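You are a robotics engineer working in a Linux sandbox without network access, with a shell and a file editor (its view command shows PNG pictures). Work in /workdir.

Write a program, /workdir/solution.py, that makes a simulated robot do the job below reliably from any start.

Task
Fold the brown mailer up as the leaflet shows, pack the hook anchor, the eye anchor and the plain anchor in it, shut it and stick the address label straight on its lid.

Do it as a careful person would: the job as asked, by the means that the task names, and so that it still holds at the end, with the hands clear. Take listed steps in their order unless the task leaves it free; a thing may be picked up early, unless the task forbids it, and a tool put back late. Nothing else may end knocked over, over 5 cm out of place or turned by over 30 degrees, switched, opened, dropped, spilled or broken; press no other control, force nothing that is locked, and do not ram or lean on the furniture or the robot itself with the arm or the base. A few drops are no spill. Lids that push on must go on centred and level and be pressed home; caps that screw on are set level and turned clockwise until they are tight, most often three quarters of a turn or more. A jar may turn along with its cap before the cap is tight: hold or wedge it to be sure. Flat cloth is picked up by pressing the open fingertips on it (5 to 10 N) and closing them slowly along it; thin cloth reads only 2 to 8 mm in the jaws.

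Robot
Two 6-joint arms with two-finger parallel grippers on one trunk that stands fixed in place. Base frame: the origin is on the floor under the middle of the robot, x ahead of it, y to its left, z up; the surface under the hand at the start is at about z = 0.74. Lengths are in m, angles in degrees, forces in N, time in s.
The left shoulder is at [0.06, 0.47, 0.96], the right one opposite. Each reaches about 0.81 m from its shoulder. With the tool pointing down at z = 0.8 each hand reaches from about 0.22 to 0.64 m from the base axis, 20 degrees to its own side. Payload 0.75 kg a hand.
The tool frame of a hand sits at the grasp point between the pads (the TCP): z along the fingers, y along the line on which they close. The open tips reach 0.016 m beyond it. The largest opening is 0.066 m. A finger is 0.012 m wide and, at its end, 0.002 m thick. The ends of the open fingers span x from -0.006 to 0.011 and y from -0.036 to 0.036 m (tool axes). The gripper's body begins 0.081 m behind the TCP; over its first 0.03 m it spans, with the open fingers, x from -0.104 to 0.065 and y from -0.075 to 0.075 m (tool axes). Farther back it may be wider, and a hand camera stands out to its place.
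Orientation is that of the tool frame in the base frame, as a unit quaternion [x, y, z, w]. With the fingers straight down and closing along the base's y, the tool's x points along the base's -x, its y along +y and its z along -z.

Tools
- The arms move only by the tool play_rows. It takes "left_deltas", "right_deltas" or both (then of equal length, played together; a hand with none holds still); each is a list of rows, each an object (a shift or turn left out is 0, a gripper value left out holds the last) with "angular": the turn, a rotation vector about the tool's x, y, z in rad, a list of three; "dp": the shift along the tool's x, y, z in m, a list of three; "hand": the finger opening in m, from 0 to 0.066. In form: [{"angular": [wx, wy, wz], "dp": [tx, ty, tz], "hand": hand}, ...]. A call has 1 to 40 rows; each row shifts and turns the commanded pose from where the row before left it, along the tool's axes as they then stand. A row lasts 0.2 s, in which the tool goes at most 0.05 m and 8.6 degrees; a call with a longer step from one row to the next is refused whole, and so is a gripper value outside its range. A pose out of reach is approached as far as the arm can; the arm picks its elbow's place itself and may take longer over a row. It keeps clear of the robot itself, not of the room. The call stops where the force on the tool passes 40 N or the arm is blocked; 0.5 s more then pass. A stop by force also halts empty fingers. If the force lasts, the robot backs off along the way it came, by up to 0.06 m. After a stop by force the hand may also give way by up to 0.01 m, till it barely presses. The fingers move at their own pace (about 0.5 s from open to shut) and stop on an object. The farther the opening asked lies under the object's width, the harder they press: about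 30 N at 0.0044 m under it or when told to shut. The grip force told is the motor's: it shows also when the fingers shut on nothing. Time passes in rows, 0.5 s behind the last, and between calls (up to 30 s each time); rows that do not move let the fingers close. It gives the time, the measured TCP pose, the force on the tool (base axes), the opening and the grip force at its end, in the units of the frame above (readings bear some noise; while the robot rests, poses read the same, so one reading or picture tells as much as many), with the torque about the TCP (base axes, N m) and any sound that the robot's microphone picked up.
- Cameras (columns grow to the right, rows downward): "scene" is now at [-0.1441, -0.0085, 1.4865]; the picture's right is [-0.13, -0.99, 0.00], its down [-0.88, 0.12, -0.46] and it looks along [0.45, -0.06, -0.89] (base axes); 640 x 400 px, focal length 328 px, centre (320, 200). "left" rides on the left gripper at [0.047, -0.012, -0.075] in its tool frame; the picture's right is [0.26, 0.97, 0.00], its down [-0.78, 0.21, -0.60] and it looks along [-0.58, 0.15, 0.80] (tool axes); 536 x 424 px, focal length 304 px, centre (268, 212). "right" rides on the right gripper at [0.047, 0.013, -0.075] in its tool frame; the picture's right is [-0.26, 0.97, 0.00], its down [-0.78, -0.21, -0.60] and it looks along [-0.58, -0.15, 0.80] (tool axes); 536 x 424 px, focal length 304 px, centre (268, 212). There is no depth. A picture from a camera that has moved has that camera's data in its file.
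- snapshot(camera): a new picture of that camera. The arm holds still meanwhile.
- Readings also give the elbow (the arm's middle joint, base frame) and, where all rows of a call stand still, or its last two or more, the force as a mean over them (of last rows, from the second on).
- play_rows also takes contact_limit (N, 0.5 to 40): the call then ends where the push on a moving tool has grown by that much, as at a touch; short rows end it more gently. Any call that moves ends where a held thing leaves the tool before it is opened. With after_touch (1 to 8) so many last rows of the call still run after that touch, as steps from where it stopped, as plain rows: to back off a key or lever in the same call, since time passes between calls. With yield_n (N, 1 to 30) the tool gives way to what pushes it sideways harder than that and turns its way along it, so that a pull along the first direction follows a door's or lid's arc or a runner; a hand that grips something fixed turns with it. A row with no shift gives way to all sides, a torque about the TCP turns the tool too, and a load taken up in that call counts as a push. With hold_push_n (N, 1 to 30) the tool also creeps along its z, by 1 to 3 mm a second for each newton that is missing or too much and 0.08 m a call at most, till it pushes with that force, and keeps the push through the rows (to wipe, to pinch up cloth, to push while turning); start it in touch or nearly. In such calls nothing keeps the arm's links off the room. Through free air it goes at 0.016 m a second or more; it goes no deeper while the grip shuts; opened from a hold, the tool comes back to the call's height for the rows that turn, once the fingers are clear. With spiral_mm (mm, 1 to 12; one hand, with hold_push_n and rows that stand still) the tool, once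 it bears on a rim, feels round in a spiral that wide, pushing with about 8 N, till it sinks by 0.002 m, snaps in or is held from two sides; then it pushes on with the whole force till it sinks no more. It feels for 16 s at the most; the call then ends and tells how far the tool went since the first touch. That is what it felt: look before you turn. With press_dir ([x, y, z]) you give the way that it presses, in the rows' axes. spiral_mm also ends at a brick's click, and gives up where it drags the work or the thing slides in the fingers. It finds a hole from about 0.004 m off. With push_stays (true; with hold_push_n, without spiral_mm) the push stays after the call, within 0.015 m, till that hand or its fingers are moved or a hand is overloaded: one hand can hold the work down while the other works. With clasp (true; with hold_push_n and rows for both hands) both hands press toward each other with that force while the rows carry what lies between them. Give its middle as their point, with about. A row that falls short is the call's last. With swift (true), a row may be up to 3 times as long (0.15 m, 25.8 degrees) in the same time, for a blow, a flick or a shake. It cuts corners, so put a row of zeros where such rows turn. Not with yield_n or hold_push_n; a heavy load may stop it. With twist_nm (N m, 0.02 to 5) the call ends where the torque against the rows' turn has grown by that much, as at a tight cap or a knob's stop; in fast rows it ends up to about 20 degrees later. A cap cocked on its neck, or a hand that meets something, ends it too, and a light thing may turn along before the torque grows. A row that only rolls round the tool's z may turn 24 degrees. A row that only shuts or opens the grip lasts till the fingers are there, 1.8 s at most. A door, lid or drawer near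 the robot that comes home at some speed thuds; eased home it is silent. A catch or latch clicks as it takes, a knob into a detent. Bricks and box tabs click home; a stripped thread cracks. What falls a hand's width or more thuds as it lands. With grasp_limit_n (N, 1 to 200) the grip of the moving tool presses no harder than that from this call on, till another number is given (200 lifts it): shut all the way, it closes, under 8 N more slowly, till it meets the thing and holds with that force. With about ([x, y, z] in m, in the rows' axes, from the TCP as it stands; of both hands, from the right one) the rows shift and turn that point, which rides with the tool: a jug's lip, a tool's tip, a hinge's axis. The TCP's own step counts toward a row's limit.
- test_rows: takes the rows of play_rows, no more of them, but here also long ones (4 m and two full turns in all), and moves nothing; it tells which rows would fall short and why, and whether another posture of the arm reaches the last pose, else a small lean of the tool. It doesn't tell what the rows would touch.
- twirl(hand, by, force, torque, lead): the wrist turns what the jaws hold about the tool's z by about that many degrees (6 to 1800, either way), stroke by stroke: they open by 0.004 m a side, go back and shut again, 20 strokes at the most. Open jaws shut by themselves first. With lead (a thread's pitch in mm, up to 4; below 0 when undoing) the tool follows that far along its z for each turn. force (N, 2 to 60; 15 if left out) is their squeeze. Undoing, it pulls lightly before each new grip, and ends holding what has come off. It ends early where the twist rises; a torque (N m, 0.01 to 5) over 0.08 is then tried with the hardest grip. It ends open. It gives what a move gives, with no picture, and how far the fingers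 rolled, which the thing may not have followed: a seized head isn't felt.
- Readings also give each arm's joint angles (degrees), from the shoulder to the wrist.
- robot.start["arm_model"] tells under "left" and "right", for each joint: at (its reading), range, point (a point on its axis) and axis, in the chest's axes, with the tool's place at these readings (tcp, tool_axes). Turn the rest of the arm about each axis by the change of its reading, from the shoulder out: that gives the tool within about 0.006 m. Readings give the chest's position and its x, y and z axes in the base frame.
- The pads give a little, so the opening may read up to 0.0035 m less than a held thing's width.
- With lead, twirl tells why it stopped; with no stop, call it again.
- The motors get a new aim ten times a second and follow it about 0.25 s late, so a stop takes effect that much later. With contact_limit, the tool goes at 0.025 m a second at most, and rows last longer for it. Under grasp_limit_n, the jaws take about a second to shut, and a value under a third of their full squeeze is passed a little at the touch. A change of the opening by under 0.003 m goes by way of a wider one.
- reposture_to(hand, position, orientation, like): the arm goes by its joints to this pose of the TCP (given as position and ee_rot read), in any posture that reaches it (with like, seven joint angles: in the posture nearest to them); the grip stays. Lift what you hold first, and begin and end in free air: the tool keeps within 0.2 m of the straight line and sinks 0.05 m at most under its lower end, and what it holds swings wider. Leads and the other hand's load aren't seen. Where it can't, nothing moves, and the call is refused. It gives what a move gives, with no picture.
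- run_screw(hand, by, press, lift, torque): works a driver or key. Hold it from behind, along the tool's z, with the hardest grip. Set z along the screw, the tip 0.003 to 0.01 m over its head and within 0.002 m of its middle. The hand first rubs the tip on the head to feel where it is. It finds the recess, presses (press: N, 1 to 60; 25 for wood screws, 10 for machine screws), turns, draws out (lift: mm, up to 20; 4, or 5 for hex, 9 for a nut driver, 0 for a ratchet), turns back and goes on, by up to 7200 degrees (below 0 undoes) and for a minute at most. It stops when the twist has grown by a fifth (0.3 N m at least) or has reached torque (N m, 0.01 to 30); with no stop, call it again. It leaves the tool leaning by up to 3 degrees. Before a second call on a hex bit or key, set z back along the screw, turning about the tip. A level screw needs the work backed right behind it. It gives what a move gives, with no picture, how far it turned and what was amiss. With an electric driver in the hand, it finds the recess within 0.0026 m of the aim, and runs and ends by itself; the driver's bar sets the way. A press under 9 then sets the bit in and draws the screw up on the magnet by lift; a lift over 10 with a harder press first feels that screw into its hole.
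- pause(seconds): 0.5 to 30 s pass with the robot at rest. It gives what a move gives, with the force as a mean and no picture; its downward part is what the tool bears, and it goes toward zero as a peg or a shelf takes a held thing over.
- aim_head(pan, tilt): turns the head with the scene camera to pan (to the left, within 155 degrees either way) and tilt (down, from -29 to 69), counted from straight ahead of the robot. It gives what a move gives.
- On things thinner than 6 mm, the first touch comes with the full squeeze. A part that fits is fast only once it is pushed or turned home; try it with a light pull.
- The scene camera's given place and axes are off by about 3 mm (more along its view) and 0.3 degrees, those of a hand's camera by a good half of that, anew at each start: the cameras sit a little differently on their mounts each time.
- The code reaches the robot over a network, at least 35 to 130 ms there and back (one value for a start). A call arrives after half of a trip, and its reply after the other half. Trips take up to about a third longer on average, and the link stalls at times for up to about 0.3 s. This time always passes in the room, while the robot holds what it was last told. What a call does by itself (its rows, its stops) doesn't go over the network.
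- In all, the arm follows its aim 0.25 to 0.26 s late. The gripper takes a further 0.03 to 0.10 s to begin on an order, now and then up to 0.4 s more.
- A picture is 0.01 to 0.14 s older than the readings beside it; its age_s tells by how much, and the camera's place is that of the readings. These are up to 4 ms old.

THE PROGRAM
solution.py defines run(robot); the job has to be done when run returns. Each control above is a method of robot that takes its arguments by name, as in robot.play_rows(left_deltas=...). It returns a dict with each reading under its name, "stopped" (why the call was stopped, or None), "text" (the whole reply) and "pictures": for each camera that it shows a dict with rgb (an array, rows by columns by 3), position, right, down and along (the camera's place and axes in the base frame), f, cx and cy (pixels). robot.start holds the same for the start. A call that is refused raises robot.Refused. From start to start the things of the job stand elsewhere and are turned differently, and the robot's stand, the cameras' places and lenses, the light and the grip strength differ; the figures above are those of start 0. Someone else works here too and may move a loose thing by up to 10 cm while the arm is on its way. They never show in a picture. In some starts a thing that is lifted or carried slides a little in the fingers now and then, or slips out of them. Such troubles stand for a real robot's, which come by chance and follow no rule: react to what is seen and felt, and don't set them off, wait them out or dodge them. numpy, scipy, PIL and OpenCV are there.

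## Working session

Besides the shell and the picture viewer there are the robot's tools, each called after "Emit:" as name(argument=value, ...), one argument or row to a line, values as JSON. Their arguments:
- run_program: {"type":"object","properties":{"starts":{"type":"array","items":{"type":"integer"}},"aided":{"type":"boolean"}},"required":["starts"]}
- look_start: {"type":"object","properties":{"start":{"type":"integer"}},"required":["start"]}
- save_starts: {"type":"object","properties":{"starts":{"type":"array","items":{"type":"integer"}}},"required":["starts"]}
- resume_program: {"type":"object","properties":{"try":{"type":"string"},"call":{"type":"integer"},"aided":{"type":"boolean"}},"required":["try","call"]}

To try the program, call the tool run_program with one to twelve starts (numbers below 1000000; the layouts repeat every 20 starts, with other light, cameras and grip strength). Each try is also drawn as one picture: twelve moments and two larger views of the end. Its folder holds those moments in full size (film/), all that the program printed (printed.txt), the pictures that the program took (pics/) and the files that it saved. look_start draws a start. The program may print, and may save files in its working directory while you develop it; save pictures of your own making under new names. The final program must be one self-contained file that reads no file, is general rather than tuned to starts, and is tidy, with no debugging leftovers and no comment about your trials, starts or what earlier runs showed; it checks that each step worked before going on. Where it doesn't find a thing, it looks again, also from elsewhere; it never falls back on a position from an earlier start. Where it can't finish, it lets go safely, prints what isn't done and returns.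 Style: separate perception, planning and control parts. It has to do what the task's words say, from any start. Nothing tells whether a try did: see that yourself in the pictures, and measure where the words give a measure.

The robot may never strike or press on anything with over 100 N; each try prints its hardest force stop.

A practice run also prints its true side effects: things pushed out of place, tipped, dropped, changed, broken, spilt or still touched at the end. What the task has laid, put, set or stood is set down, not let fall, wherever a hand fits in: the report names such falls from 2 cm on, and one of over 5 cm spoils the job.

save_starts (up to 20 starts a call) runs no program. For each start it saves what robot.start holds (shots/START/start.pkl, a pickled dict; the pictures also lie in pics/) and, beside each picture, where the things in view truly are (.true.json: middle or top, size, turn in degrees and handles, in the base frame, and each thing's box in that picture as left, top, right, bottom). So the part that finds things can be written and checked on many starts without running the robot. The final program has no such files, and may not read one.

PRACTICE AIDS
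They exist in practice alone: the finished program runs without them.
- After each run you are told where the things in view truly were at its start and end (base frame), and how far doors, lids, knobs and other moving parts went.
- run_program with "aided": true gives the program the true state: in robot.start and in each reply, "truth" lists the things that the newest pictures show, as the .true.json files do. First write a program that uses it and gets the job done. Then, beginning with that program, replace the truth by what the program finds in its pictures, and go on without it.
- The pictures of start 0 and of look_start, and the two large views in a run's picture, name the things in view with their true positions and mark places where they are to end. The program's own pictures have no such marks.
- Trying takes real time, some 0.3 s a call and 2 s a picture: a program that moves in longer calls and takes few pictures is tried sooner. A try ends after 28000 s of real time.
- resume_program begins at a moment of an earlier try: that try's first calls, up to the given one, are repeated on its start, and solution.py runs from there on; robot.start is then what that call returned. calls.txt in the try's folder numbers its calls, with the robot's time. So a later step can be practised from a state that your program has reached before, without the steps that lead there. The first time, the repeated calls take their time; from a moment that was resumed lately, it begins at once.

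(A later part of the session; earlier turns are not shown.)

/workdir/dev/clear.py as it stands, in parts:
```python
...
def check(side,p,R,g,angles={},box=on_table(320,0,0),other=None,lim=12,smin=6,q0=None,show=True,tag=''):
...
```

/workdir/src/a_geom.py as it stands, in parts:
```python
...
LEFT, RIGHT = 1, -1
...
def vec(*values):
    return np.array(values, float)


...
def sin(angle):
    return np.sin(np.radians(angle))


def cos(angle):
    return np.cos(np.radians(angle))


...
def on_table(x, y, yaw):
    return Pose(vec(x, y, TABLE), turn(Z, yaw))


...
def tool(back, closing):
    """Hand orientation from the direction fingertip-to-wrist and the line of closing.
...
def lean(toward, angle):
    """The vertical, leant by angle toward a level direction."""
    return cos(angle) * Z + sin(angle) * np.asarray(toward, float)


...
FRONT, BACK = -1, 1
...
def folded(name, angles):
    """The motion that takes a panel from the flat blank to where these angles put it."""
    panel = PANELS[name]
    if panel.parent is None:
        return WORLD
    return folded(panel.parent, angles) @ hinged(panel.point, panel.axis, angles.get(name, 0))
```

```bash
cd /workdir; cat src/z_dev.py; cat dev/clear.py; cat dev/pv.py; cat mont.py; sed -n '/^def run/,$p' runs/021_start18/solution.py
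```

```text
# ---------------------------------------------------------------- development harness
import pickle, glob
from PIL import Image
np.set_printoptions(precision=1,suppress=True,linewidth=200)
SH={'front wall':'F','back wall':'B','lid':'Lid','tuck flap':'T','left front ear':'lfe','right front ear':'rfe','left back ear':'lbe','right back ear':'rbe','left outer wall':'Lo','right outer wall':'Ro','left wall top':'Lt','right wall top':'Rt','left inner wall':'Li','right inner wall':'Ri','left lid wing':'lw','right lid wing':'rw'}
DQ18={LEFT:vec(-0.06,-0.24,0.36,1.01,-0.74,3.28),RIGHT:vec(0.38,0.39,-0.31,-1.88,0.39,1.56)}
class Spy:
    def __init__(s,robot,n=0):
        s.r=robot; s.start=robot.start; s.n=n; s.Refused=robot.Refused; s.T={}; s.seen=set(); s.note(robot.start); s.last=robot.start
    def note(s,r):
        if 'truth' in r:
            s.seen={t['name'] for t in r['truth']}
            for t in r['truth']: s.T[t['name']]=t
    def __getattr__(s,k):
        f=getattr(s.r,k)
        def g(**a):
            r=f(**a); s.n+=1; s.note(r); s.last=r
            x=[l for l in r['text'].split('\n') if any(w in l for w in('short','sound','click','thud','heard'))]
            if r['stopped'] or x: print('  !!',s.n,(r['stopped'] or '')[:110],[l[:150] for l in x])
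            return r
        return g
    def ang(s,n):
        for k,v in SH.items():
            if v==n: return s.T['brown mailer '+k]['now']
    def box(s):
        t=s.T['brown mailer']; ti=s.T.get('brown mailer front wall')
        yaw=t['yaw']+90
        return on_table(1000*t['centre'][0],1000*t['centre'][1],yaw)
def log(A,tag='',sides=()):
    s=A.robot; o=f'{s.n} {tag}'
    for side in sides:
        p=A.at(side).p; e=p-A.goal(side).p; F=A.frame.R.T@A.arm[side].felt
        o+=f" {HAND[side][0]}({p[0]:.0f},{p[1]:.0f},{p[2]:.0f}) e({e[0]:.0f},{e[1]:.0f},{e[2]:.0f}) F({F[0]:.0f},{F[1]:.0f},{F[2]:.0f}) w{A.arm[side].width:.1f}"
    d=tangles(A)
    o+=' | '+' '.join(f"{v}{'=' if 'brown mailer '+k in s.seen else '~'}{d[KEY[v]]:.0f}" for k,v in SH.items() if abs(d.get(KEY[v],0))>1.5)
    if 'brown mailer' in s.seen:
        t=s.T['brown mailer']; c=A.frame.inv(1000*vec(*t['centre'])); o+=f" box({c[0]:.0f},{c[1]:.0f},{c[2]:.0f} y{wrap(t['yaw']+90-A.frame.yaw):.0f} t{t['tilt']})"
    print(o)
def snap(A,cam,name=None):
    r=A.robot.snapshot(camera=cam); c=r['pictures'][cam]
    if name:
        Image.fromarray(c['rgb']).save(name+'.png'); pickle.dump(dict(pic=c,truth=r.get('truth'),q={k:a.q for k,a in A.arm.items()},frame=tuple(A.frame),bel=pack(A.bel.__dict__),T=A.robot.T),open(name+'.pkl','wb'))
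    return c
def pack(x):
    if isinstance(x,Pose): return ('POSE',x.p,x.R)
    if isinstance(x,dict): return {k:pack(v) for k,v in x.items()}
    return x
def unpack(x):
    if isinstance(x,tuple) and len(x)==3 and isinstance(x[0],str) and x[0]=='POSE': return Pose(x[1],x[2])
    if isinstance(x,dict): return {k:unpack(v) for k,v in x.items()}
    return x
def save(A,tag='',extra=None):
    n=A.robot.n; pickle.dump(pack(dict(arm={k:a.__dict__ for k,a in A.arm.items()},frame=A.frame,T=A.robot.T,bel=A.bel.__dict__,extra=extra)),open(f'st{n}.pkl','wb')); print('## checkpoint',n,tag)
def load(robot,run,n):
    d=unpack(pickle.load(open(glob.glob(f'/workdir/runs/{run}*/st{n}.pkl')[0],'rb')))
    A=Arms.__new__(Arms); A.robot=Spy(robot,n); A.robot.T={**d['T'],**A.robot.T}; A.frame=d['frame']; A.clicks=0; A.arm={}; A.extra=d['extra']; A.bel=Belief(); A.bel.__dict__=d['bel']
    for k,v in d['arm'].items(): A.arm[k]=Arm.__new__(Arm); A.arm[k].__dict__=v
    return A
KEY={'F':'front','B':'back','Lid':'lid','T':'flap','lfe':('ear',-1,1),'rfe':('ear',-1,-1),'lbe':('ear',1,1),'rbe':('ear',1,-1),'Lo':('outer',1),'Ro':('outer',-1),'Lt':('top',1),'Rt':('top',-1),'Li':('inner',1),'Ri':('inner',-1),'lw':('wing',1),'rw':('wing',-1)}
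def tangles(A):
    d={KEY[v]:A.robot.T['brown mailer '+k]['now'] for k,v in SH.items() if 'brown mailer '+k in A.robot.T}
    for wall,end in (('front',-1),('back',1)):
        for sd in ('left','right'):
            n=f'brown mailer {sd} {wall} ear'
            if n in A.robot.seen and f'brown mailer {wall} wall' not in A.robot.seen:
                ax=A.robot.box().R.T@vec(*A.robot.T[n]['axis']); k=end*(1 if sd=='left' else -1)
                d[wall]=atan2(k*ax[2],k*end*ax[0]); A.robot.T.setdefault(f'brown mailer {wall} wall',{})['now']=d[wall]
    return d
def look(A,side,name=None,mount=False,loose=None):
    n=name or f'v{A.robot.n+1}'
    v=View(snap(A,HAND[side],n)); B=A.bel; B.angles=tangles(A)
    if mount: B.mount[side]=measure_mount(v,side); print('mount',B.mount[side].p-nominal_mount(side).p)
    p0=A.at(side).p
    f=B.see(v,side,A.arm[side].q,loose)
    for k,a in A.arm.items(): a.calibrate(B.offsets(k))
    A.frame=B.place; t=A.robot.box()
    print(f'{A.robot.n} look {HAND[side][0]} {f.score:.2f} {f.pieces} tipshift',A.at(side).p-p0,'box-true',A.frame.p-t.p,round(A.frame.yaw-t.yaw,1))
    return f
def fresh(robot):
    A=Arms(Spy(robot)); A.bel=Belief()
    A.take(A.robot.aim_head(pan=0,tilt=60)); snap(A,'scene'); A.bel.put(A.robot.box(),0,0); A.frame=A.bel.place
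    for i,(p,back,cl) in enumerate([((-10,130,110),(0,0.25,1),(0,1,0)),((10,120,70),(0.25,0.7,1),(1,0,0)),((60,140,50),(0,0.5,1),(0,1,0))]):
        A.play({s:[Way(vec(*p)*[1,s,1],tool(vec(*back)*[1,s,1],vec(*cl)*[s,1,1]),OPEN)] for s in HAND},learn=True)
        for s in HAND: look(A,s,mount=i==0)
    print(A.bel.offsets(LEFT),A.bel.offsets(RIGHT)); snap(A,'scene')
    return A
def rebox(A,shift=2,spin=1):
    snap(A,'scene'); A.bel.put(A.robot.box(),shift,spin); A.frame=A.bel.place
def go(A,side,*ways,tag='',quiet=False,**k):
    ok=A.move(side,*ways,**k)
    if not quiet: log(A,tag,[side])
    return ok
def hold(A,side,u,v,tilt=20,force=18,gap=OPEN,back=None,closing=None):
    R=tool(lean(side*V,tilt) if back is None else back,side*U if closing is None else closing)
    A.move(side,Way(vec(u,v,90),R,gap,None,0*Z),Way(vec(u,v,20)),learn=True)
    go(A,side,Way(vec(u,v,5),speed=5),Way(force=-force*Z),tag='hold')
def unhold(A,side,z=90):
    p=A.at(side).p
    A.move(side,Way(force=0*Z),Way(vec(p[0],p[1],z),speed=20))
def pry(A,side,edge,out,radius,angle,tilt=20,closing=1,lg=False,push=4):
    """friction-lift with the outer fingertip"""
    back=lean(out,tilt); R=tool(back,closing*out); off=-closing*R[:,1]*OPEN/2
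    P=lambda r,z:edge+r*out+z*Z+off
    A.move(side,Way(P(6,70),R,OPEN,None,0*Z),Way(P(6,16)),learn=True)
    look(A,side)
    A.move(side,Way(P(6,8),R),learn=True)
    go(A,side,Way(P(6,0.5),speed=3),Way(force=-4*Z),tag='touch')
    z=(A.at(side).p-off)[2]; print('touch z',round(z,1))
    go(A,side,Way(P(0,z),speed=2,force=-5*Z-2*out),Way(force=-4*Z-push*out),Way(force=-2*Z-push*out),tag='edge')
    W=[Way(P(radius*(cos(a)-1),z+radius*sin(a)),speed=3.5,force=-push*(1+a/120)*(cos(a)*out+sin(a)*Z)) for a in steps(0,angle,6)]
    if lg:
        for i in range(0,len(W),3): go(A,side,*W[i:i+3])
    else: go(A,side,*W,tag='arc')
    a=angle-8; r=radius+14
    go(A,side,Way(P(r*cos(a)-radius,z+r*sin(a)),speed=6,force=0*Z),Way(P(12,r*sin(a)+10),speed=20),tag='free')
def nip(A,side,edge,out,length,angle,closing=1,sidelean=0,clear=3.5,squeeze=6,press=15,lg=True,tag='nip'):
    """edge: point on the free edge (z=0); out: outward direction; length: hinge to edge"""
    ax=np.cross(out,Z)          # folding axis
    def R(a): return turn(ax,a)@tool(lean(ax,sidelean),closing*out)
    a0=-3
    def P(a,w,heel,z=0): return heel+turn(ax,a)@out*w/2+z*Z
    heel=edge+(clear-OPEN)*out+3*Z
    A.move(side,Way(P(a0,OPEN,heel,60),R(a0),OPEN,None,0*Z),Way(P(a0,OPEN,heel,14)),learn=True,grasp_limit_n=squeeze)
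    look(A,side)
    A.move(side,Way(P(a0,OPEN,heel,8),R(a0)),learn=True)
    go(A,side,Way(P(a0,OPEN,heel,0),speed=3),Way(force=-8*Z),tag='touch')
    w=OPEN-clear
    A.arm[side].gap=0
    go(A,side,Way(P(a0,w,heel,0)),Way(),Way(),Way(force=-press*Z),tag='squeeze')
    W=[Way(P(a,w,heel),R(a)) for a in steps(a0,angle,3)]
    if lg:
        for i in range(0,len(W),4): go(A,side,*W[i:i+4],tag='  lift')
    else: go(A,side,*W,tag='lift')
    snap(A,'scene',tag+'_s'); log(A,'top',[side])
    A.arm[side].gap=OPEN
    go(A,side,Way(),Way(),Way(force=0*Z),Way(P(angle,w,heel,25)+5*out,speed=8),Way(P(angle,w,heel,80)),tag='free',grasp_limit_n=200)
def scoop_way(hinge,out,tilt=35,closing=1,gap=OPEN):
    R=tool(lean(out,tilt),closing*out); off=-closing*R[:,1]*gap/2
    def P(a,r,back=0):  # tip behind the panel at angle a
        return hinge+r*(cos(a)*out+sin(a)*Z)+(1.5+back)*(sin(a)*out-cos(a)*Z)+off
    return R,P,off

def drag2(A,target,force=10,pts=None,speed=8,tilt=20):
    pts=pts or {s:vec(0,s*120,3) for s in HAND}
    R={s:tool(lean(s*V,tilt),V) for s in HAND}
    A.play({s:[Way(pts[s]+70*Z,R[s],0,None,0*Z),Way(pts[s]+12*Z)] for s in HAND},learn=True,grasp_limit_n=200)
    A.play({s:[Way(pts[s],speed=4),Way(force=-force*Z)] for s in HAND}); log(A,'press',HAND)
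    rel=A.frame.inv@target; n=max(1,int(abs(rel.yaw)/5))
    A.play({s:[Way(k*rel.p*[1,1,0]+turn(Z,k*rel.yaw)@pts[s],speed=speed) for k in np.linspace(0,1,n+1)[1:]] for s in HAND})
    A.frame=target; log(A,'dragged',HAND)
    A.play({s:[Way(force=0*Z),Way(pts[s]+70*Z,speed=20)] for s in HAND}); rebox(A)
def tips(A,side,tag=''):
    p=A.at(side); w=A.arm[side].width; a,b=p.p+p.R[:,1]*w/2,p.p-p.R[:,1]*w/2
    print(f'{A.robot.n} {tag} tips',a.round(1),b.round(1),'w',round(w,1),'F',(A.frame.R.T@A.arm[side].felt).round(0))
def drag2(A,target,force=7,pts=None,speed=8,tilt=15):
    pts=pts or {s:vec(0,s*115,3) for s in HAND}
    R={s:tool(lean(s*V,tilt),V) for s in HAND}
    A.play({s:[Way(pts[s]+70*Z,R[s],0,None,0*Z),Way(pts[s]+12*Z)] for s in HAND},learn=True,grasp_limit_n=200)
    rel=A.frame.inv@target; n=max(1,int(abs(rel.yaw)/5))
    P={s:[k*rel.p*[1,1,0]+turn(Z,k*rel.yaw)@pts[s] for k in np.linspace(0,1,n+1)] for s in HAND}
    A.play({s:[Way(pts[s],speed=4),Way(force=-force*Z)]+[Way(b,speed=speed,force=-force*Z+0.5*force*unit(b-a)) for a,b in zip(P[s],P[s][1:])]+[Way(),Way(force=-force*Z)] for s in HAND})
    A.frame=target; log(A,'dragged',HAND)
    A.play({s:[Way(force=0*Z),Way(pts[s]+70*Z,speed=20)] for s in HAND}); rebox(A)
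def nip(A,side,edge,out,angle,closing=1,sidelean=0,clear=2.5,squeeze=13,press=24,tag='nip'):
    ax=np.cross(out,Z)
    def R(a): return turn(ax,a)@tool(lean(ax,sidelean),closing*out)
    def P(a,w,z=0): return heel+turn(ax,a)@out*w/2+z*Z
    heel=edge+(clear-OPEN)*out+3*Z; a0=-2.2
    A.move(side,Way(P(a0,OPEN,50),R(a0),OPEN,None,0*Z),Way(P(a0,OPEN,18)),learn=True,grasp_limit_n=squeeze)
    look(A,side)
    A.move(side,Way(P(a0,OPEN,8),R(a0)),learn=True)
    A.move(side,Way(P(a0,OPEN,1),speed=3),Way(force=-press*Z))
    A.arm[side].gap=54
    A.move(side,Way(P(a0,63,0)),Way(),Way(),Way(),*[Way(P(a,62.5),R(a)) for a in steps(a0,angle,3)],Way(),Way()); tips(A,side,tag); log(A)
    A.arm[side].gap=OPEN
    go(A,side,Way(),Way(),Way(force=0*Z),Way(P(angle,62,25)+5*out,speed=8),Way(P(angle/2,62,60),R(angle/2)),tag='free',grasp_limit_n=200)
# offline clearance checker
import sys; sys.path.insert(0,'/workdir/src')
exec(open('/workdir/src/a_geom.py').read()); exec(open('/workdir/src/c_control.py').read())
np.set_printoptions(precision=1,suppress=True,linewidth=200)
def poly_pts(o,step=4):
    lo,hi=o.min(0),o.max(0); g=np.stack(np.meshgrid(np.arange(lo[0],hi[0],step),np.arange(lo[1],hi[1],step)),-1).reshape(-1,2)
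    c=o.astype(np.float32); g=g[[cv2.pointPolygonTest(c,(float(a),float(b)),False)>=0 for a,b in g]]
    e=np.vstack([np.linspace(a,b,int(np.linalg.norm(b-a)/2)+2) for a,b in zip(o,np.roll(o,-1,0))])
    P=np.vstack([g,e]); return np.c_[P,np.full(len(P),1.5)]
PTS={n:poly_pts(p.outline) for n,p in PANELS.items()}
BOXES={'rail':((-34.5,25.5),(-75,75),(92,122)),'housing':((-106.5,-30),(-35,35),(100,150)),'cam':((25,60),(-25,25),(80,104)),'body':((-34,30),(-45,45),(122,216))}
def gdist(P,g,smin=0):
    x,y,s=P[:,0],abs(P[:,1])-g/2,-P[:,2]; D={}
    D['finger']=np.max([smin-s,s-92,(abs(x)-5-.36*s)*.94,abs(x)-30,.096*np.maximum(s-10,0)-y,(y-2-.46*s)*.91,y-30],0)
    for n,b in BOXES.items():
        d=np.stack([np.maximum(r[0]-c,c-r[1]) for r,c in zip(b,(x,P[:,1],s))]); D[n]=np.where(d.max(0)>0,np.linalg.norm(np.maximum(d,0),axis=0),d.max(0))
    return D
def gpts(g):
    P=[]
    for s in np.arange(0,93,6.):
        for sg in (1,-1):
            for a in (1,0,-1):
                w=min(30,5+.36*s); P+=[(a*w,sg*(g/2+.096*max(s-10,0)),-s),(a*w,sg*(g/2+min(30,2+.46*s)),-s)]
    for b in BOXES.values():
        G=np.stack(np.meshgrid(*[np.linspace(r[0],r[1],int((r[1]-r[0])/12)+2) for r in b]),-1).reshape(-1,3)*[1,1,-1]; P+=list(G)
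    return np.array(P)
def nm(n): return n if isinstance(n,str) else n[0]+''.join('+' if k>0 else '-' for k in n[1:])
Q0={1:vec(40,20,90,0,60,40),-1:vec(40,20,90,0,60,40)}
def check(side,p,R,g,angles={},box=on_table(320,0,0),other=None,lim=12,smin=6,q0=None,show=True,tag=''):
    T=Pose(np.asarray(p,float),R); out={}
    for n in PANELS:
        D=gdist(T.inv(folded(n,angles)(PTS[n])),g,smin)
        k=min(D,key=lambda k:D[k].min()); out[nm(n)+':'+k]=D[k].min()-1.5
    G=gpts(g); far=G[:,2]<-30; W=(box@T)(G)
    out['table']=W[far,2].min()-TABLE
    out['plate']=np.maximum(W[:,0]-180,W[:,2]-830).min()
    out['tray']=np.max([W[:,1]+230,W[:,2]-np.where(W[:,1]<-255,775,757),240-W[:,0]],0).min()
    out['feeder']=np.max([190-W[:,1],W[:,2]-817,345-W[:,0]],0).min()
    if other is not None:
        D=gdist(T.inv(Pose(np.asarray(other[0],float),other[1])(gpts(other[2]))),g); out['other']=min(d.min() for d in D.values())-10
    q=inverse(side,box@T,Q0[side] if q0 is None else q0)
    if show: print(tag,np.round(p),'q',None if q is None else np.round(q).astype(int),' '.join(f'{k}={v:.0f}' for k,v in out.items() if v<lim))
    return out,q
import sys,pickle,time,glob,json
from PIL import Image
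for f in ('a_geom','b_percept','c_control'): exec(open(f'/workdir/src/{f}.py').read())
np.set_printoptions(precision=1,suppress=True,linewidth=200)
DQ18={LEFT:vec(-0.06,-0.24,0.36,1.01,-0.74,3.28),RIGHT:vec(0.38,0.39,-0.31,-1.88,0.39,1.56)}
def draw(view,seen,angles,sc=1,panels=PANELS):
    im=cv2.resize(view.rgb.astype(np.uint8),None,fx=sc,fy=sc,interpolation=cv2.INTER_CUBIC)
    P=Probes(view,seen,angles,4,panels)
    if P.count:
        s=P.score(np.zeros(P.count))
        for o,k in zip(P.origin,s):
            if np.isfinite(k): cv2.circle(im,tuple(np.round((o+.5)*sc-.5).astype(int)),1,(0,255,0) if k>.3 else (255,0,0),-1)
    return im
def grid(ims,cols,out='/workdir/v/a.png'):
    h=max(i.shape[0] for i in ims);w=max(i.shape[1] for i in ims)
    ims=[np.pad(i,((0,h-i.shape[0]),(0,w-i.shape[1]),(0,0))) for i in ims]
    while len(ims)%cols: ims.append(ims[0]*0)
    Image.fromarray(np.vstack([np.hstack(ims[i:i+cols]) for i in range(0,len(ims),cols)])).save(out)
def tbox(truth):
    for t in truth:
        if t['name']=='brown mailer': return on_table(1000*t['centre'][0],1000*t['centre'][1],t['yaw']+90)
import sys
from PIL import Image
def mont(files,out,cols=2,scale=1.0,crop=None):
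    ims=[Image.open(f).convert('RGB') for f in files]
    if crop: ims=[i.crop(crop) for i in ims]
    ims=[i.resize((int(i.width*scale),int(i.height*scale)),Image.LANCZOS) for i in ims]
    w=max(i.width for i in ims);h=max(i.height for i in ims)
    rows=(len(ims)+cols-1)//cols
    M=Image.new('RGB',(w*cols,h*rows))
    for k,i in enumerate(ims): M.paste(i,((k%cols)*w,(k//cols)*h))
    M.save(out)
if __name__=='__main__':
    mont(sys.argv[4:],sys.argv[1],int(sys.argv[2]),float(sys.argv[3]))
def run(robot):
    A=load(robot,'019',30)
    hold(A,LEFT,0,20,gap=0,back=lean(V,35),closing=V)
    side=RIGHT; ear=('ear',BACK,side); out=-V; hinge=vec(80,-95,1.5)
    def Rr(th,ph,psi=35): return folded(ear,{'back':th,ear:ph}).R@tool(cos(psi)*side*V+sin(psi)*U,Z)
    def G(th,ph): return folded(ear,{'back':th,ear:ph})(vec(80,side*118,1.5)),Rr(th,ph)
    R=Rr(25,45); g=36; off=R[:,1]*g/2
    s=hinge+65*out+off
    A.move(side,Way(s+130*Z,None,g),grasp_limit_n=200)
    A.reposture(side,s+110*Z,R,vec(30,50,80,-130,-70,150)); print(A.arm[side].q); A.arm[side].bias[3:]=0
    A.move(side,Way(s+60*Z,R),Way(s+14*Z),learn=True)
    look(A,side)
    go(A,side,Way(s+5*Z,R),learn=True,tag='low')
    go(A,side,Way(s+0.5*Z,speed=3),Way(hinge+48*out+off+0.5*Z,speed=3),tag='under')
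    def P(a,r): return hinge+r*(cos(a)*out+sin(a)*Z)+1.5*(sin(a)*out-cos(a)*Z)+off
    go(A,side,*[Way(P(a,r),speed=6) for a,r in ((15,45),(30,38),(45,24))],tag='scoop')
    go(A,side,Way(G(0,48)[0],gap=4,speed=4),Way(*G(20,42),gap=0,speed=4),Way(),Way(),tag='pinch')
    snap(A,'right','pinch'); save(A,'pinched')
    for th,ph in ((45,20),(70,5)): go(A,side,Way(*G(th,ph),speed=4),tag=f'{th},{ph}')
    unhold(A,LEFT,40); hold(A,LEFT,-20,152,gap=0,back=lean(V,35),closing=V)
    snap(A,'scene','s70'); save(A,'70')
    for th,ph in ((90,0),(110,-5),(130,-15),(140,-20),(150,-28)): go(A,side,Way(*G(th,ph),speed=4),tag=f'{th},{ph}')
    A.wait(6); snap(A,'scene','s150'); snap(A,'right','r150'); log(A,'held',[side])
    go(A,side,*[Way(*G(th,ph),speed=6) for th,ph in ((130,-15),(110,-5),(90,0))],tag='back')
    p,R=G(90,0)
    go(A,side,Way(gap=30),Way(),Way(p-50*R[:,2],speed=10),tag='out')
    snap(A,'scene','end'); log(A,'end'); save(A,'end')
```

```bash
cd /workdir; ls runs v pics dev; ls runs/021_start18 runs/021_start18/*/ | head -60; cat shots/18/pics/*scene*.true.json | head -c 6000
```

```text
dev:
base0.py
base1.py
base2.py
bk.py
clear.py
fit0.py
kin.py
pv.py
rect.py
t1.py
t2.py
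t3.py
t4.py

pics:

runs:
002_start0
003_start0
004_start18
005_start18
006_start18
007_start18
008_start18
009_start18
010_start18
011_start18
012_start18
013_start18
014_start18
015_start18
016_start18
017_start18
018_start18
019_start18
020_start18
021_start18
022_start18
023_start18
024_start18
025_start18
026_start18
027_start18
028_start18

v:
a.png
b.png
g0.png
g45c.png
g90.png
g90c.png
gm90.png
leaf1.png
leaf2.png
leaf3.png
leaf4.png
runs/021_start18:
calls.txt
end.pkl
end.png
film
film.png
pics
pinch.pkl
pinch.png
printed.txt
r150.pkl
r150.png
s150.pkl
s150.png
s70.pkl
s70.png
solution.py
st41.pkl
st47.pkl
st58.pkl
v36.pkl
v36.png

runs/021_start18/film/:
00_23s.png
01_29s.png
02_40s.png
03_45s.png
04_56s.png
05_61s.png
06_74s.png
07_76s.png
08_90s.png
09_90s.png
10_96s.png
11_96s.png

runs/021_start18/pics/:
039_scene.json
039_scene.png
047_right.json
047_right.png
053_right.json
053_right.png
061_scene.json
061_scene.png
070_scene.json
070_scene.png
071_right.json
071_right.png
075_scene.json
075_scene.png
{"time_s": 0.0, "things": [{"name": "brown mailer", "centre": [0.323, -0.007, 0.741], "size": [0.196, 0.113, 0.003], "yaw": -89.0, "tilt": 0, "foot_top_z": [0.74, 0.743], "box": [315, 242, 378, 281]}, {"name": "hook anchor", "centre": [0.396, -0.319, 0.755], "size": [0.116, 0.038, 0.021], "yaw": -90.0, "tilt": 8, "foot_top_z": [0.736, 0.773], "box": [426, 247, 461, 260]}, {"name": "brown mailer inside", "top": [0.327, -0.006, 0.743], "size": [0.152, 0.086], "yaw": -89.0}, {"name": "eye anchor", "centre": [0.461, -0.319, 0.755], "size": [0.116, 0.04, 0.021], "yaw": -90.0, "tilt": 8, "foot_top_z": [0.736, 0.773], "box": [424, 231, 457, 243]}, {"name": "plain anchor", "centre": [0.527, -0.3, 0.756], "size": [0.08, 0.02, 0.021], "yaw": -90.0, "tilt": 5, "foot_top_z":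 [0.745, 0.767], "box": [421, 217, 445, 224]}, {"name": "address label", "centre": [0.493, 0.302, 0.815], "size": [0.055, 0.08, 0.0], "yaw": -59.0, "tilt": 0, "foot_top_z": [0.815, 0.816], "box": [258, 188, 278, 207]}, {"name": "brown mailer left outer wall", "centre": [0.321, 0.121, 0.741], "moves": "turns", "axis": [1.0, 0.01, 0.0], "pivot": [0.322, 0.092, 0.741], "now": -0.0, "shut_open": [90.0, 0.0], "box": [297, 240, 320, 272]}, {"name": "brown mailer left wall top", "centre": [0.321, 0.153, 0.741], "moves": "turns", "axis": [1.0, 0.01, 0.0], "pivot": [0.321, 0.15, 0.741], "now": 0.0, "shut_open": [90.0, 0.0], "box": [295, 241, 303, 269]}, {"name": "brown mailer left back ear", "centre": [0.406, 0.114, 0.741], "handles": [[0.401, 0.134, 0.741]], "moves": "turns", "axis": [1.0, 0.01, 0.0], "pivot": [0.408, 0.089, 0.741], "now": 0.0, "shut_open": [90.0, 0.0], "box": [307, 229, 323, 242]}, {"name": "brown mailer left inner wall", "centre": [0.321, 0.185, 0.741], "handles": [[0.32, 0.206, 0.741]], "moves": "turns", "axis": [1.0, 0.01, 0.0], "pivot": [0.321, 0.157, 0.741], "now": 0.0, "shut_open": [90.0, 0.0], "box": [278, 239, 301, 269]}, {"name": "brown mailer left front ear", "centre": [0.237, 0.112, 0.741], "handles": [[0.241, 0.132, 0.741]], "moves": "turns", "axis": [1.0, 0.01, 0.0], "pivot": [0.235, 0.087, 0.741], "now": -0.0, "shut_open": [90.0, 0.0], "box": [297, 271, 316, 286]}, {"name": "brown mailer back wall", "centre": [0.408, -0.006, 0.741], "moves": "turns", "axis": [0.01, -1.0, 0.0], "pivot": [0.379, -0.006, 0.741], "now": -0.0, "shut_open": [90.0, 0.0], "box": [321, 229, 377, 249]}, {"name": "brown mailer front wall", "centre": [0.237, -0.007, 0.741], "moves": "turns", "axis": [-0.01, 1.0, 0.0], "pivot": [0.266, -0.007, 0.741], "now": 0.0, "shut_open":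 [90.0, 0.0], "box": [314, 272, 377, 295]}, {"name": "brown mailer left lid wing", "centre": [0.492, 0.104, 0.741], "handles": [[0.503, 0.124, 0.741]], "moves": "turns", "axis": [1.0, 0.01, 0.0], "pivot": [0.49, 0.082, 0.741], "now": 0.0, "shut_open": [90.0, 0.0], "box": [314, 208, 329, 229]}, {"name": "brown mailer lid", "centre": [0.492, -0.005, 0.741], "moves": "turns", "axis": [0.01, -1.0, 0.0], "pivot": [0.437, -0.005, 0.741], "now": -0.0, "shut_open": [90.0, 0.0], "box": [325, 206, 375, 235]}, {"name": "brown mailer right inner wall", "centre": [0.325, -0.198, 0.741], "handles": [[0.325, -0.219, 0.741]], "moves": "turns", "axis": [-1.0, -0.01, 0.0], "pivot": [0.325, -0.17, 0.741], "now": 0.0, "shut_open": [90.0, 0.0], "box": [397, 252, 418, 284]}]}
```

View /workdir/start0/pics/000_scene.png

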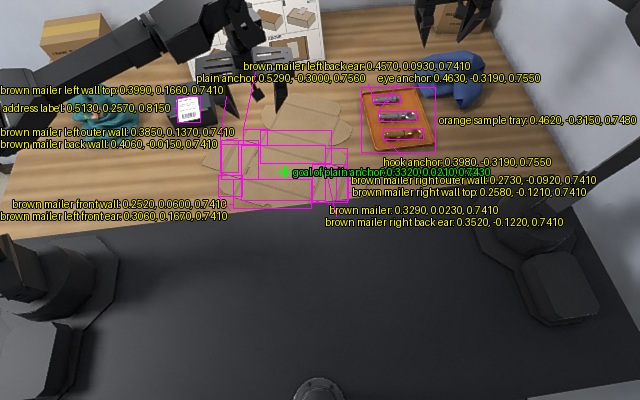

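```bash
cd /workdir; python3 mont.py v/a.png 2 1.0 v/leaf1.png v/leaf2.png v/leaf3.png v/leaf4.png; python3 -c "
from PIL import Image; print(Image.open('/workdir/v/a.png').size)"
```

```text
(1072, 848)
```

View /workdir/v/a.png

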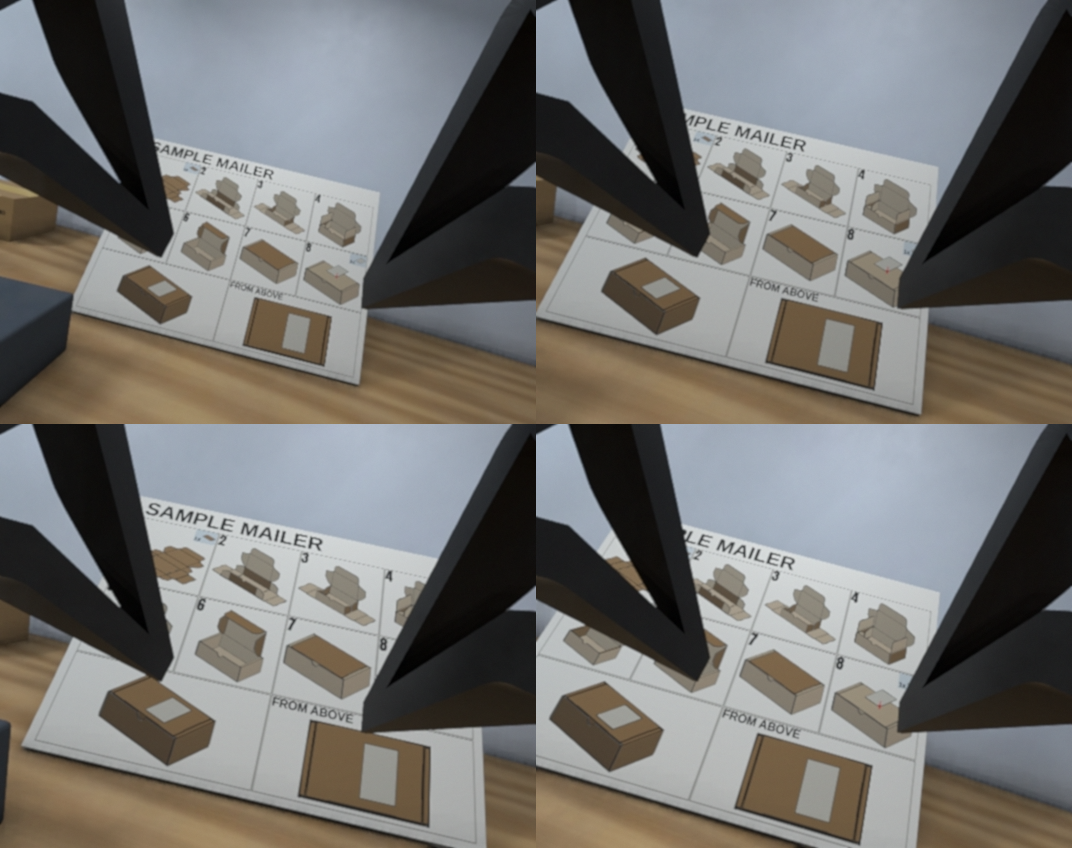

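View /workdir/runs/021_start18/film.png

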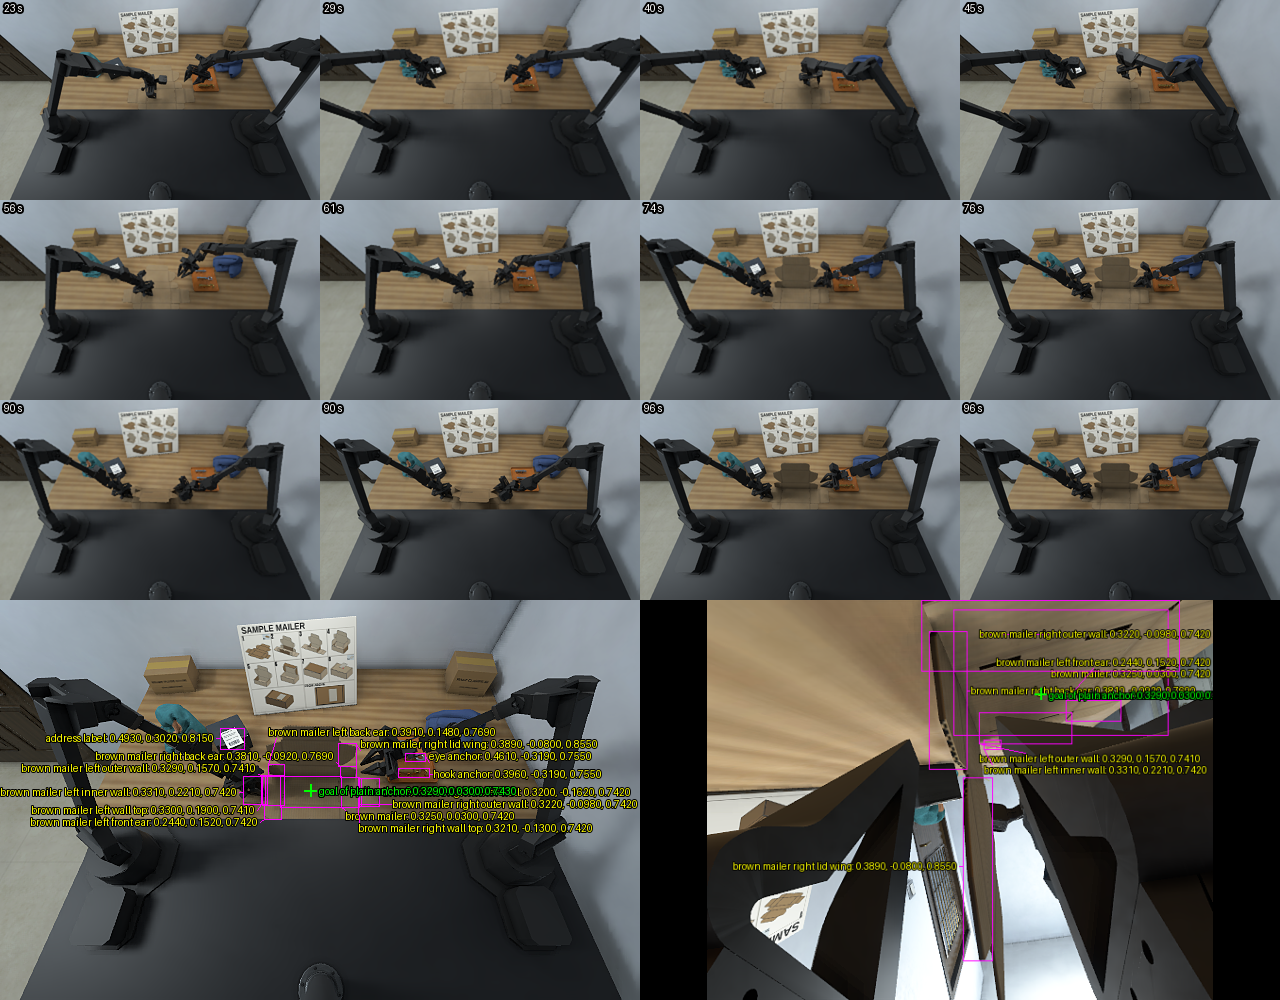

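```bash
cd /workdir; sed -n '/^def run/,$p' runs/019_start18/solution.py; grep -n "^def nip" runs/019_start18/solution.py; cat runs/019_start18/printed.txt | cut -c1-200 | head -70; cat runs/021_start18/printed.txt | cut -c1-200; sed -n '/^def run/,$p' runs/022_start18/solution.py
```

```text
def run(robot):
    A=load(robot,'018',16)
    unhold(A,LEFT); A.move(LEFT,Way(vec(0,220,160)))
    rebox(A)
    nip(A,RIGHT,vec(80,-148,0),-V,53,25,closing=-1,tag='ear')
    rebox(A); log(A,'after ear'); save(A)
    nip(A,RIGHT,vec(0,-218.5,0),-V,55,40,closing=-1,tag='inner')
    rebox(A); log(A,'after inner'); save(A)
    A.move(RIGHT,Way(vec(0,-220,160)))
    nip(A,LEFT,vec(112.2,104,0),U,56,45,closing=1,clear=3,squeeze=8,press=20,tag='back')
    rebox(A); log(A,'after back'); save(A)
783:def nip(A,side,edge,out,length,angle,closing=1,sidelean=0,clear=3.5,squeeze=6,press=15,lg=True,tag='nip'):
21 look r 0.71 90 tipshift [0.3 1.4 0.1] box-true [ 0.3 -1.2  0.2] -0.5
23 touch r(81,-119,2) e(1,-0,1) F(-7,-6,6) w66.0 |  box(1,1,1 y0 t0)
24 squeeze r(83,-118,2) e(3,-2,1) F(1,3,14) w56.6 |  box(1,0,2 y1 t0)
25   lift r(84,-117,8) e(4,-0,0) F(-9,-12,18) w56.3 | rbe=12 box(3,2,2 y0 t0)
26   lift r(84,-114,12) e(4,1,-1) F(-8,-13,16) w55.8 | rbe=23 box(5,4,2 y-1 t0)
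27   lift r(85,-112,15) e(5,2,-1) F(-9,-16,20) w55.0 | rbe=29 box(6,6,2 y-1 t0)
28 top r(85,-112,15) e(5,2,-1) F(-9,-16,20) w55.0 | rbe=29 box(6,6,2 y-1 t0)
29 free r(84,-113,95) e(4,1,-1) F(1,-1,-5) w66.2 | rbe=9 box(7,9,1 y-1 t0)
30 after ear | rbe=9 box(0,0,1 y0 t0)
## checkpoint 30 
32 look r 0.60 83 tipshift [ 2.2  2.  -0.4] box-true [-0.8 -1.2  0.6] -0.3
34 touch r(1,-191,2) e(1,-2,0) F(-4,-6,8) w66.1 | rbe=9 box(1,1,0 y0 t0)
35 squeeze r(2,-189,2) e(2,-1,0) F(-1,-2,14) w60.9 | rbe=9 box(-0,1,1 y0 t0)
36   lift r(1,-188,7) e(1,-1,-0) F(-7,-12,22) w60.4 | rbe=9 Rt=5 Ri=7 box(1,1,1 y0 t0)
37   lift r(1,-185,13) e(1,1,-1) F(-6,-15,24) w60.1 | rbe=9 Rt=11 Ri=12 box(4,2,1 y-1 t0)
38   lift r(1,-181,18) e(1,2,-1) F(-5,-16,25) w59.8 | rbe=9 Rt=13 Ri=22 box(6,3,1 y-1 t0)
39   lift r(1,-177,22) e(1,2,-1) F(-5,-19,28) w58.5 | rbe=9 Rt=8 Ri=37 box(6,3,1 y-2 t0)
40 top r(1,-177,22) e(1,2,-1) F(-5,-19,28) w58.5 | rbe=9 Rt=8 Ri=37 box(6,3,1 y-2 t0)
41 free r(-1,-179,99) e(-1,1,-4) F(1,-0,-5) w65.8 | rbe=9 Ri=14 box(6,3,1 y-1 t0)
42 after inner | rbe=9 Ri=14 box(0,0,1 y0 t0)
## checkpoint 42 
45 look l 0.70 148 tipshift [-2.5  2.5  1.2] box-true [ 0.8 -0.3  0.8] -1.0
47 touch l(84,99,6) e(2,-5,4) F(3,-5,12) w65.5 | Ri=14 box(-1,0,1 y1 t0)
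48 squeeze l(89,101,5) e(8,-3,3) F(2,-3,17) w47.9 | Ri=14 box(-4,1,1 y1 t0)
49   lift l(75,104,6) e(-5,0,-2) F(5,-5,14) w15.6 | Ri=14 box(-6,2,1 y2 t0)
50   lift l(68,105,5) e(-10,1,-9) F(8,-8,6) w0.0 | Ri=14 box(-4,3,1 y2 t0)
51   lift l(64,108,5) e(-11,4,-15) F(7,-8,4) w0.0 | Ri=14 box(-6,6,1 y4 t0)
52   lift l(59,111,6) e(-12,7,-20) F(7,-5,11) w0.0 | Ri=14 box(-9,8,1 y4 t0)
53 top l(59,111,6) e(-12,7,-20) F(7,-5,11) w0.0 | Ri=14 box(-9,8,1 y4 t0)
54 free l(74,104,105) e(2,-0,-1) F(3,-2,-6) w65.4 | Ri=14 box(-12,6,1 y4 t0)
55 after back | Ri=14 box(0,0,1 y0 t0)
## checkpoint 55 
32 hold l(-1,21,4) e(-1,1,-1) F(3,-6,14) w0.0 | rbe=8 box(0,0,1 y0 t0)
[  29.3   31.7   92.5 -132.4  -62.3  161. ]
36 look r 0.67 111 tipshift [ 1.6  1.3 -0.3] box-true [-0.1 -1.   0.3] -0.2
37 low r(75,-151,16) e(1,-3,-2) F(2,2,3) w36.4 | rbe=8 box(0,1,1 y0 t0)
38 under r(80,-131,14) e(5,-1,0) F(-7,-5,4) w36.4 | rbe=9 box(0,1,1 y0 t0)
39 scoop r(78,-103,28) e(3,-3,-1) F(-8,-7,3) w36.3 | rbe=46 box(0,2,1 y0 t0)
40 pinch r(77,-112,22) e(3,1,-2) F(-5,-1,-0) w3.4 | B=9 rbe=45 box(0,2,1 y0 t0)
## checkpoint 41 pinched
42 45,20 r(71,-116,23) e(3,1,-1) F(9,6,-6) w4.6 | B=32 rbe=26 box(0,2,1 y0 t0)
43 70,5 r(64,-118,23) e(2,-1,-1) F(7,3,-6) w3.0 | B=64 rbe=8 box(0,2,1 y0 t0)
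46 hold l(-20,154,4) e(0,2,-1) F(0,-4,17) w0.0 | rbe=4 box(1,5,2 y-1 t0)
## checkpoint 47 70
48 90,0 r(57,-116,24) e(1,2,-1) F(7,3,-7) w1.8 |  box(1,5,2 y-1 t0)
49 110,-5 r(51,-116,24) e(1,2,-1) F(6,2,-8) w1.8 | rbe=-6 box(1,5,2 y-1 t0)
50 130,-15 r(48,-115,23) e(2,2,-0) F(6,4,-8) w1.8 | rbe=-16 box(1,5,2 y-1 t0)
51 140,-20 r(45,-115,23) e(2,2,1) F(7,2,-8) w1.8 | lbe=-3 rbe=-20 box(1,5,2 y-1 t0)
52 150,-28 r(45,-114,25) e(4,1,2) F(6,2,-6) w3.0 | lbe=-10 rbe=-27 box(1,5,2 y-1 t0)
55 held r(44,-114,24) e(2,1,1) F(5,4,-6) w2.6 | lbe=-19 rbe=-27 box(1,5,2 y-1 t0)
56 back r(58,-116,24) e(1,2,-1) F(-7,-4,4) w1.7 | lbe=-7 box(2,6,2 y-1 t0)
57 out r(57,-158,54) e(1,1,0) F(5,5,-6) w29.8 | lbe=-7 box(2,6,2 y-1 t0)
58 end | lbe=-7 box(2,6,2 y-1 t0)
## checkpoint 58 end
def run(robot):
    A=load(robot,'018',12)
    drag2(A,on_table(350,0,-20))
    drag2(A,on_table(365,10,0),force=5)
    save(A,'P1')
    A.move(LEFT,Way(vec(0,200,150)))
    nip(A,RIGHT,vec(-114.6,-40,0),-U,58,38,closing=-1,tag='front',lg=False)
    rebox(A); save(A,'nipped')
    A.move(RIGHT,Way(vec(-90,-60,110)))
    hold(A,LEFT,30,50,gap=0,back=lean(V,35),closing=V)
    side=RIGHT; out=-U; hinge=vec(-56.5,-40,1.5)
    R,P,off=scoop_way(hinge,out,12,-1,gap=30)
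    s=hinge+64*out+off
    A.move(side,Way(s+60*Z,R,30,None,0*Z),Way(s+25*Z),learn=True)
    look(A,side)
    go(A,side,Way(s+3*Z,R,speed=8),Way(hinge+53*out+off+3*Z,speed=3),tag='under')
    for aa in (((20,50),(30,48),(45,46)),((60,44),(75,42),(90,42)),((105,42),(120,42),(135,42)),((150,42),)):
        go(A,side,*[Way(P(a,r),speed=6) for a,r in aa],tag=str(aa[-1]))
    A.wait(6); snap(A,'scene','s150'); log(A,'held')
    go(A,side,*[Way(P(a,42),speed=10) for a in (130,110,90,75)],Way(P(75,42)+60*Z),tag='out'); snap(A,'scene','end'); log(A,'rest'); save(A)
```

```bash
cd /workdir; cat > dev/f1.py <<'E'
exec(open('/workdir/dev/clear.py').read())
side=RIGHT; ear=('ear',FRONT,side); box=on_table(340,25,0)
def Rr(th,ph,psi): return folded(ear,{'front':th,ear:ph}).R@tool(cos(psi)*side*V-sin(psi)*U,Z)
def G(th,ph,psi): return folded(ear,{'front':th,ear:ph})(vec(-80,side*118,1.5)),Rr(th,ph,psi)
q=None
hold=(vec(25,30,3),tool(lean(V,35),V),0)
R=Rr(15,45,15); g=36; off=R[:,1]*g/2; hinge=vec(-80,-95,1.5); out=-V
print(R)
def P(a,r): return hinge+r*(cos(a)*out+sin(a)*Z)+1.5*(sin(a)*out-cos(a)*Z)+off
for a,r in ((0,65),(8,48),(15,45),(30,38),(45,24)):
    _,q=check(side,P(a,r),R,g,{ear:a},box,hold,q0=q,tag=f'{a},{r}')
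for a in ((0,48,15),(15,45,15),(30,44,25),(50,32,35),(70,20,45),(90,-4,55),(110,-20,55),(130,-28,55),(156,-28,55)):
    _,q=check(side,*G(*a),3,{'front':a[0],ear:a[1]},box,hold,q0=q,tag=str(a))
E
python3 dev/f1.py
```

```text
[[-1.   0.2  0.1]
 [ 0.2  0.7  0.7]
 [ 0.1  0.7 -0.7]]
0,65 [ -77. -147.   12.] q [ 46  28 136 -53 -32 115] ear--:finger=11 tray=5
8,48 [ -77. -130.   19.] q [ 49  27 134 -54 -29 119] ear--:finger=-1
15,45 [ -77. -126.   24.] q [ 49  27 133 -55 -29 121] ear--:finger=-3
30,38 [ -77. -116.   31.] q [ 50  26 132 -57 -27 124] ear--:finger=-5
45,24 [ -77. -100.   30.] q [ 52  27 129 -57 -26 126] ear--:finger=-2
(0, 48, 15) [ -80. -110.   19.] q [ 59  27 134 -15 -26  81] ear--:finger=0 plate=-5
(15, 45, 15) [ -75. -111.   23.] q [ 51  28 130 -55 -27 123] ear--:finger=-0
(30, 44, 25) [ -69. -112.   27.] q [ 50  27 128 -67 -24 145] ear--:finger=-0
(50, 32, 35) [ -62. -115.   27.] q [ 47  28 129 -65 -29 159] ear--:finger=-0
(70, 20, 45) [ -57. -117.   26.] q [ 46  28 127 -74 -28 189] ear--:finger=-0 tray=11
(90, -4, 55) [ -58. -118.   25.] q [ 50  26 125 -88 -20 236] ear--:finger=-0
(110, -20, 55) [ -56. -117.   26.] q [  47   28  119 -112  -28  283] ear--:finger=-0
(130, -28, 55) [ -50. -115.   26.] q [  42   34  108 -125  -46  308] ear--:finger=-0
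(156, -28, 55) [ -39. -115.   21.] q [  35   49   90 -125  -73  319] ear--:finger=-0 inner-:rail=9 table=11
```

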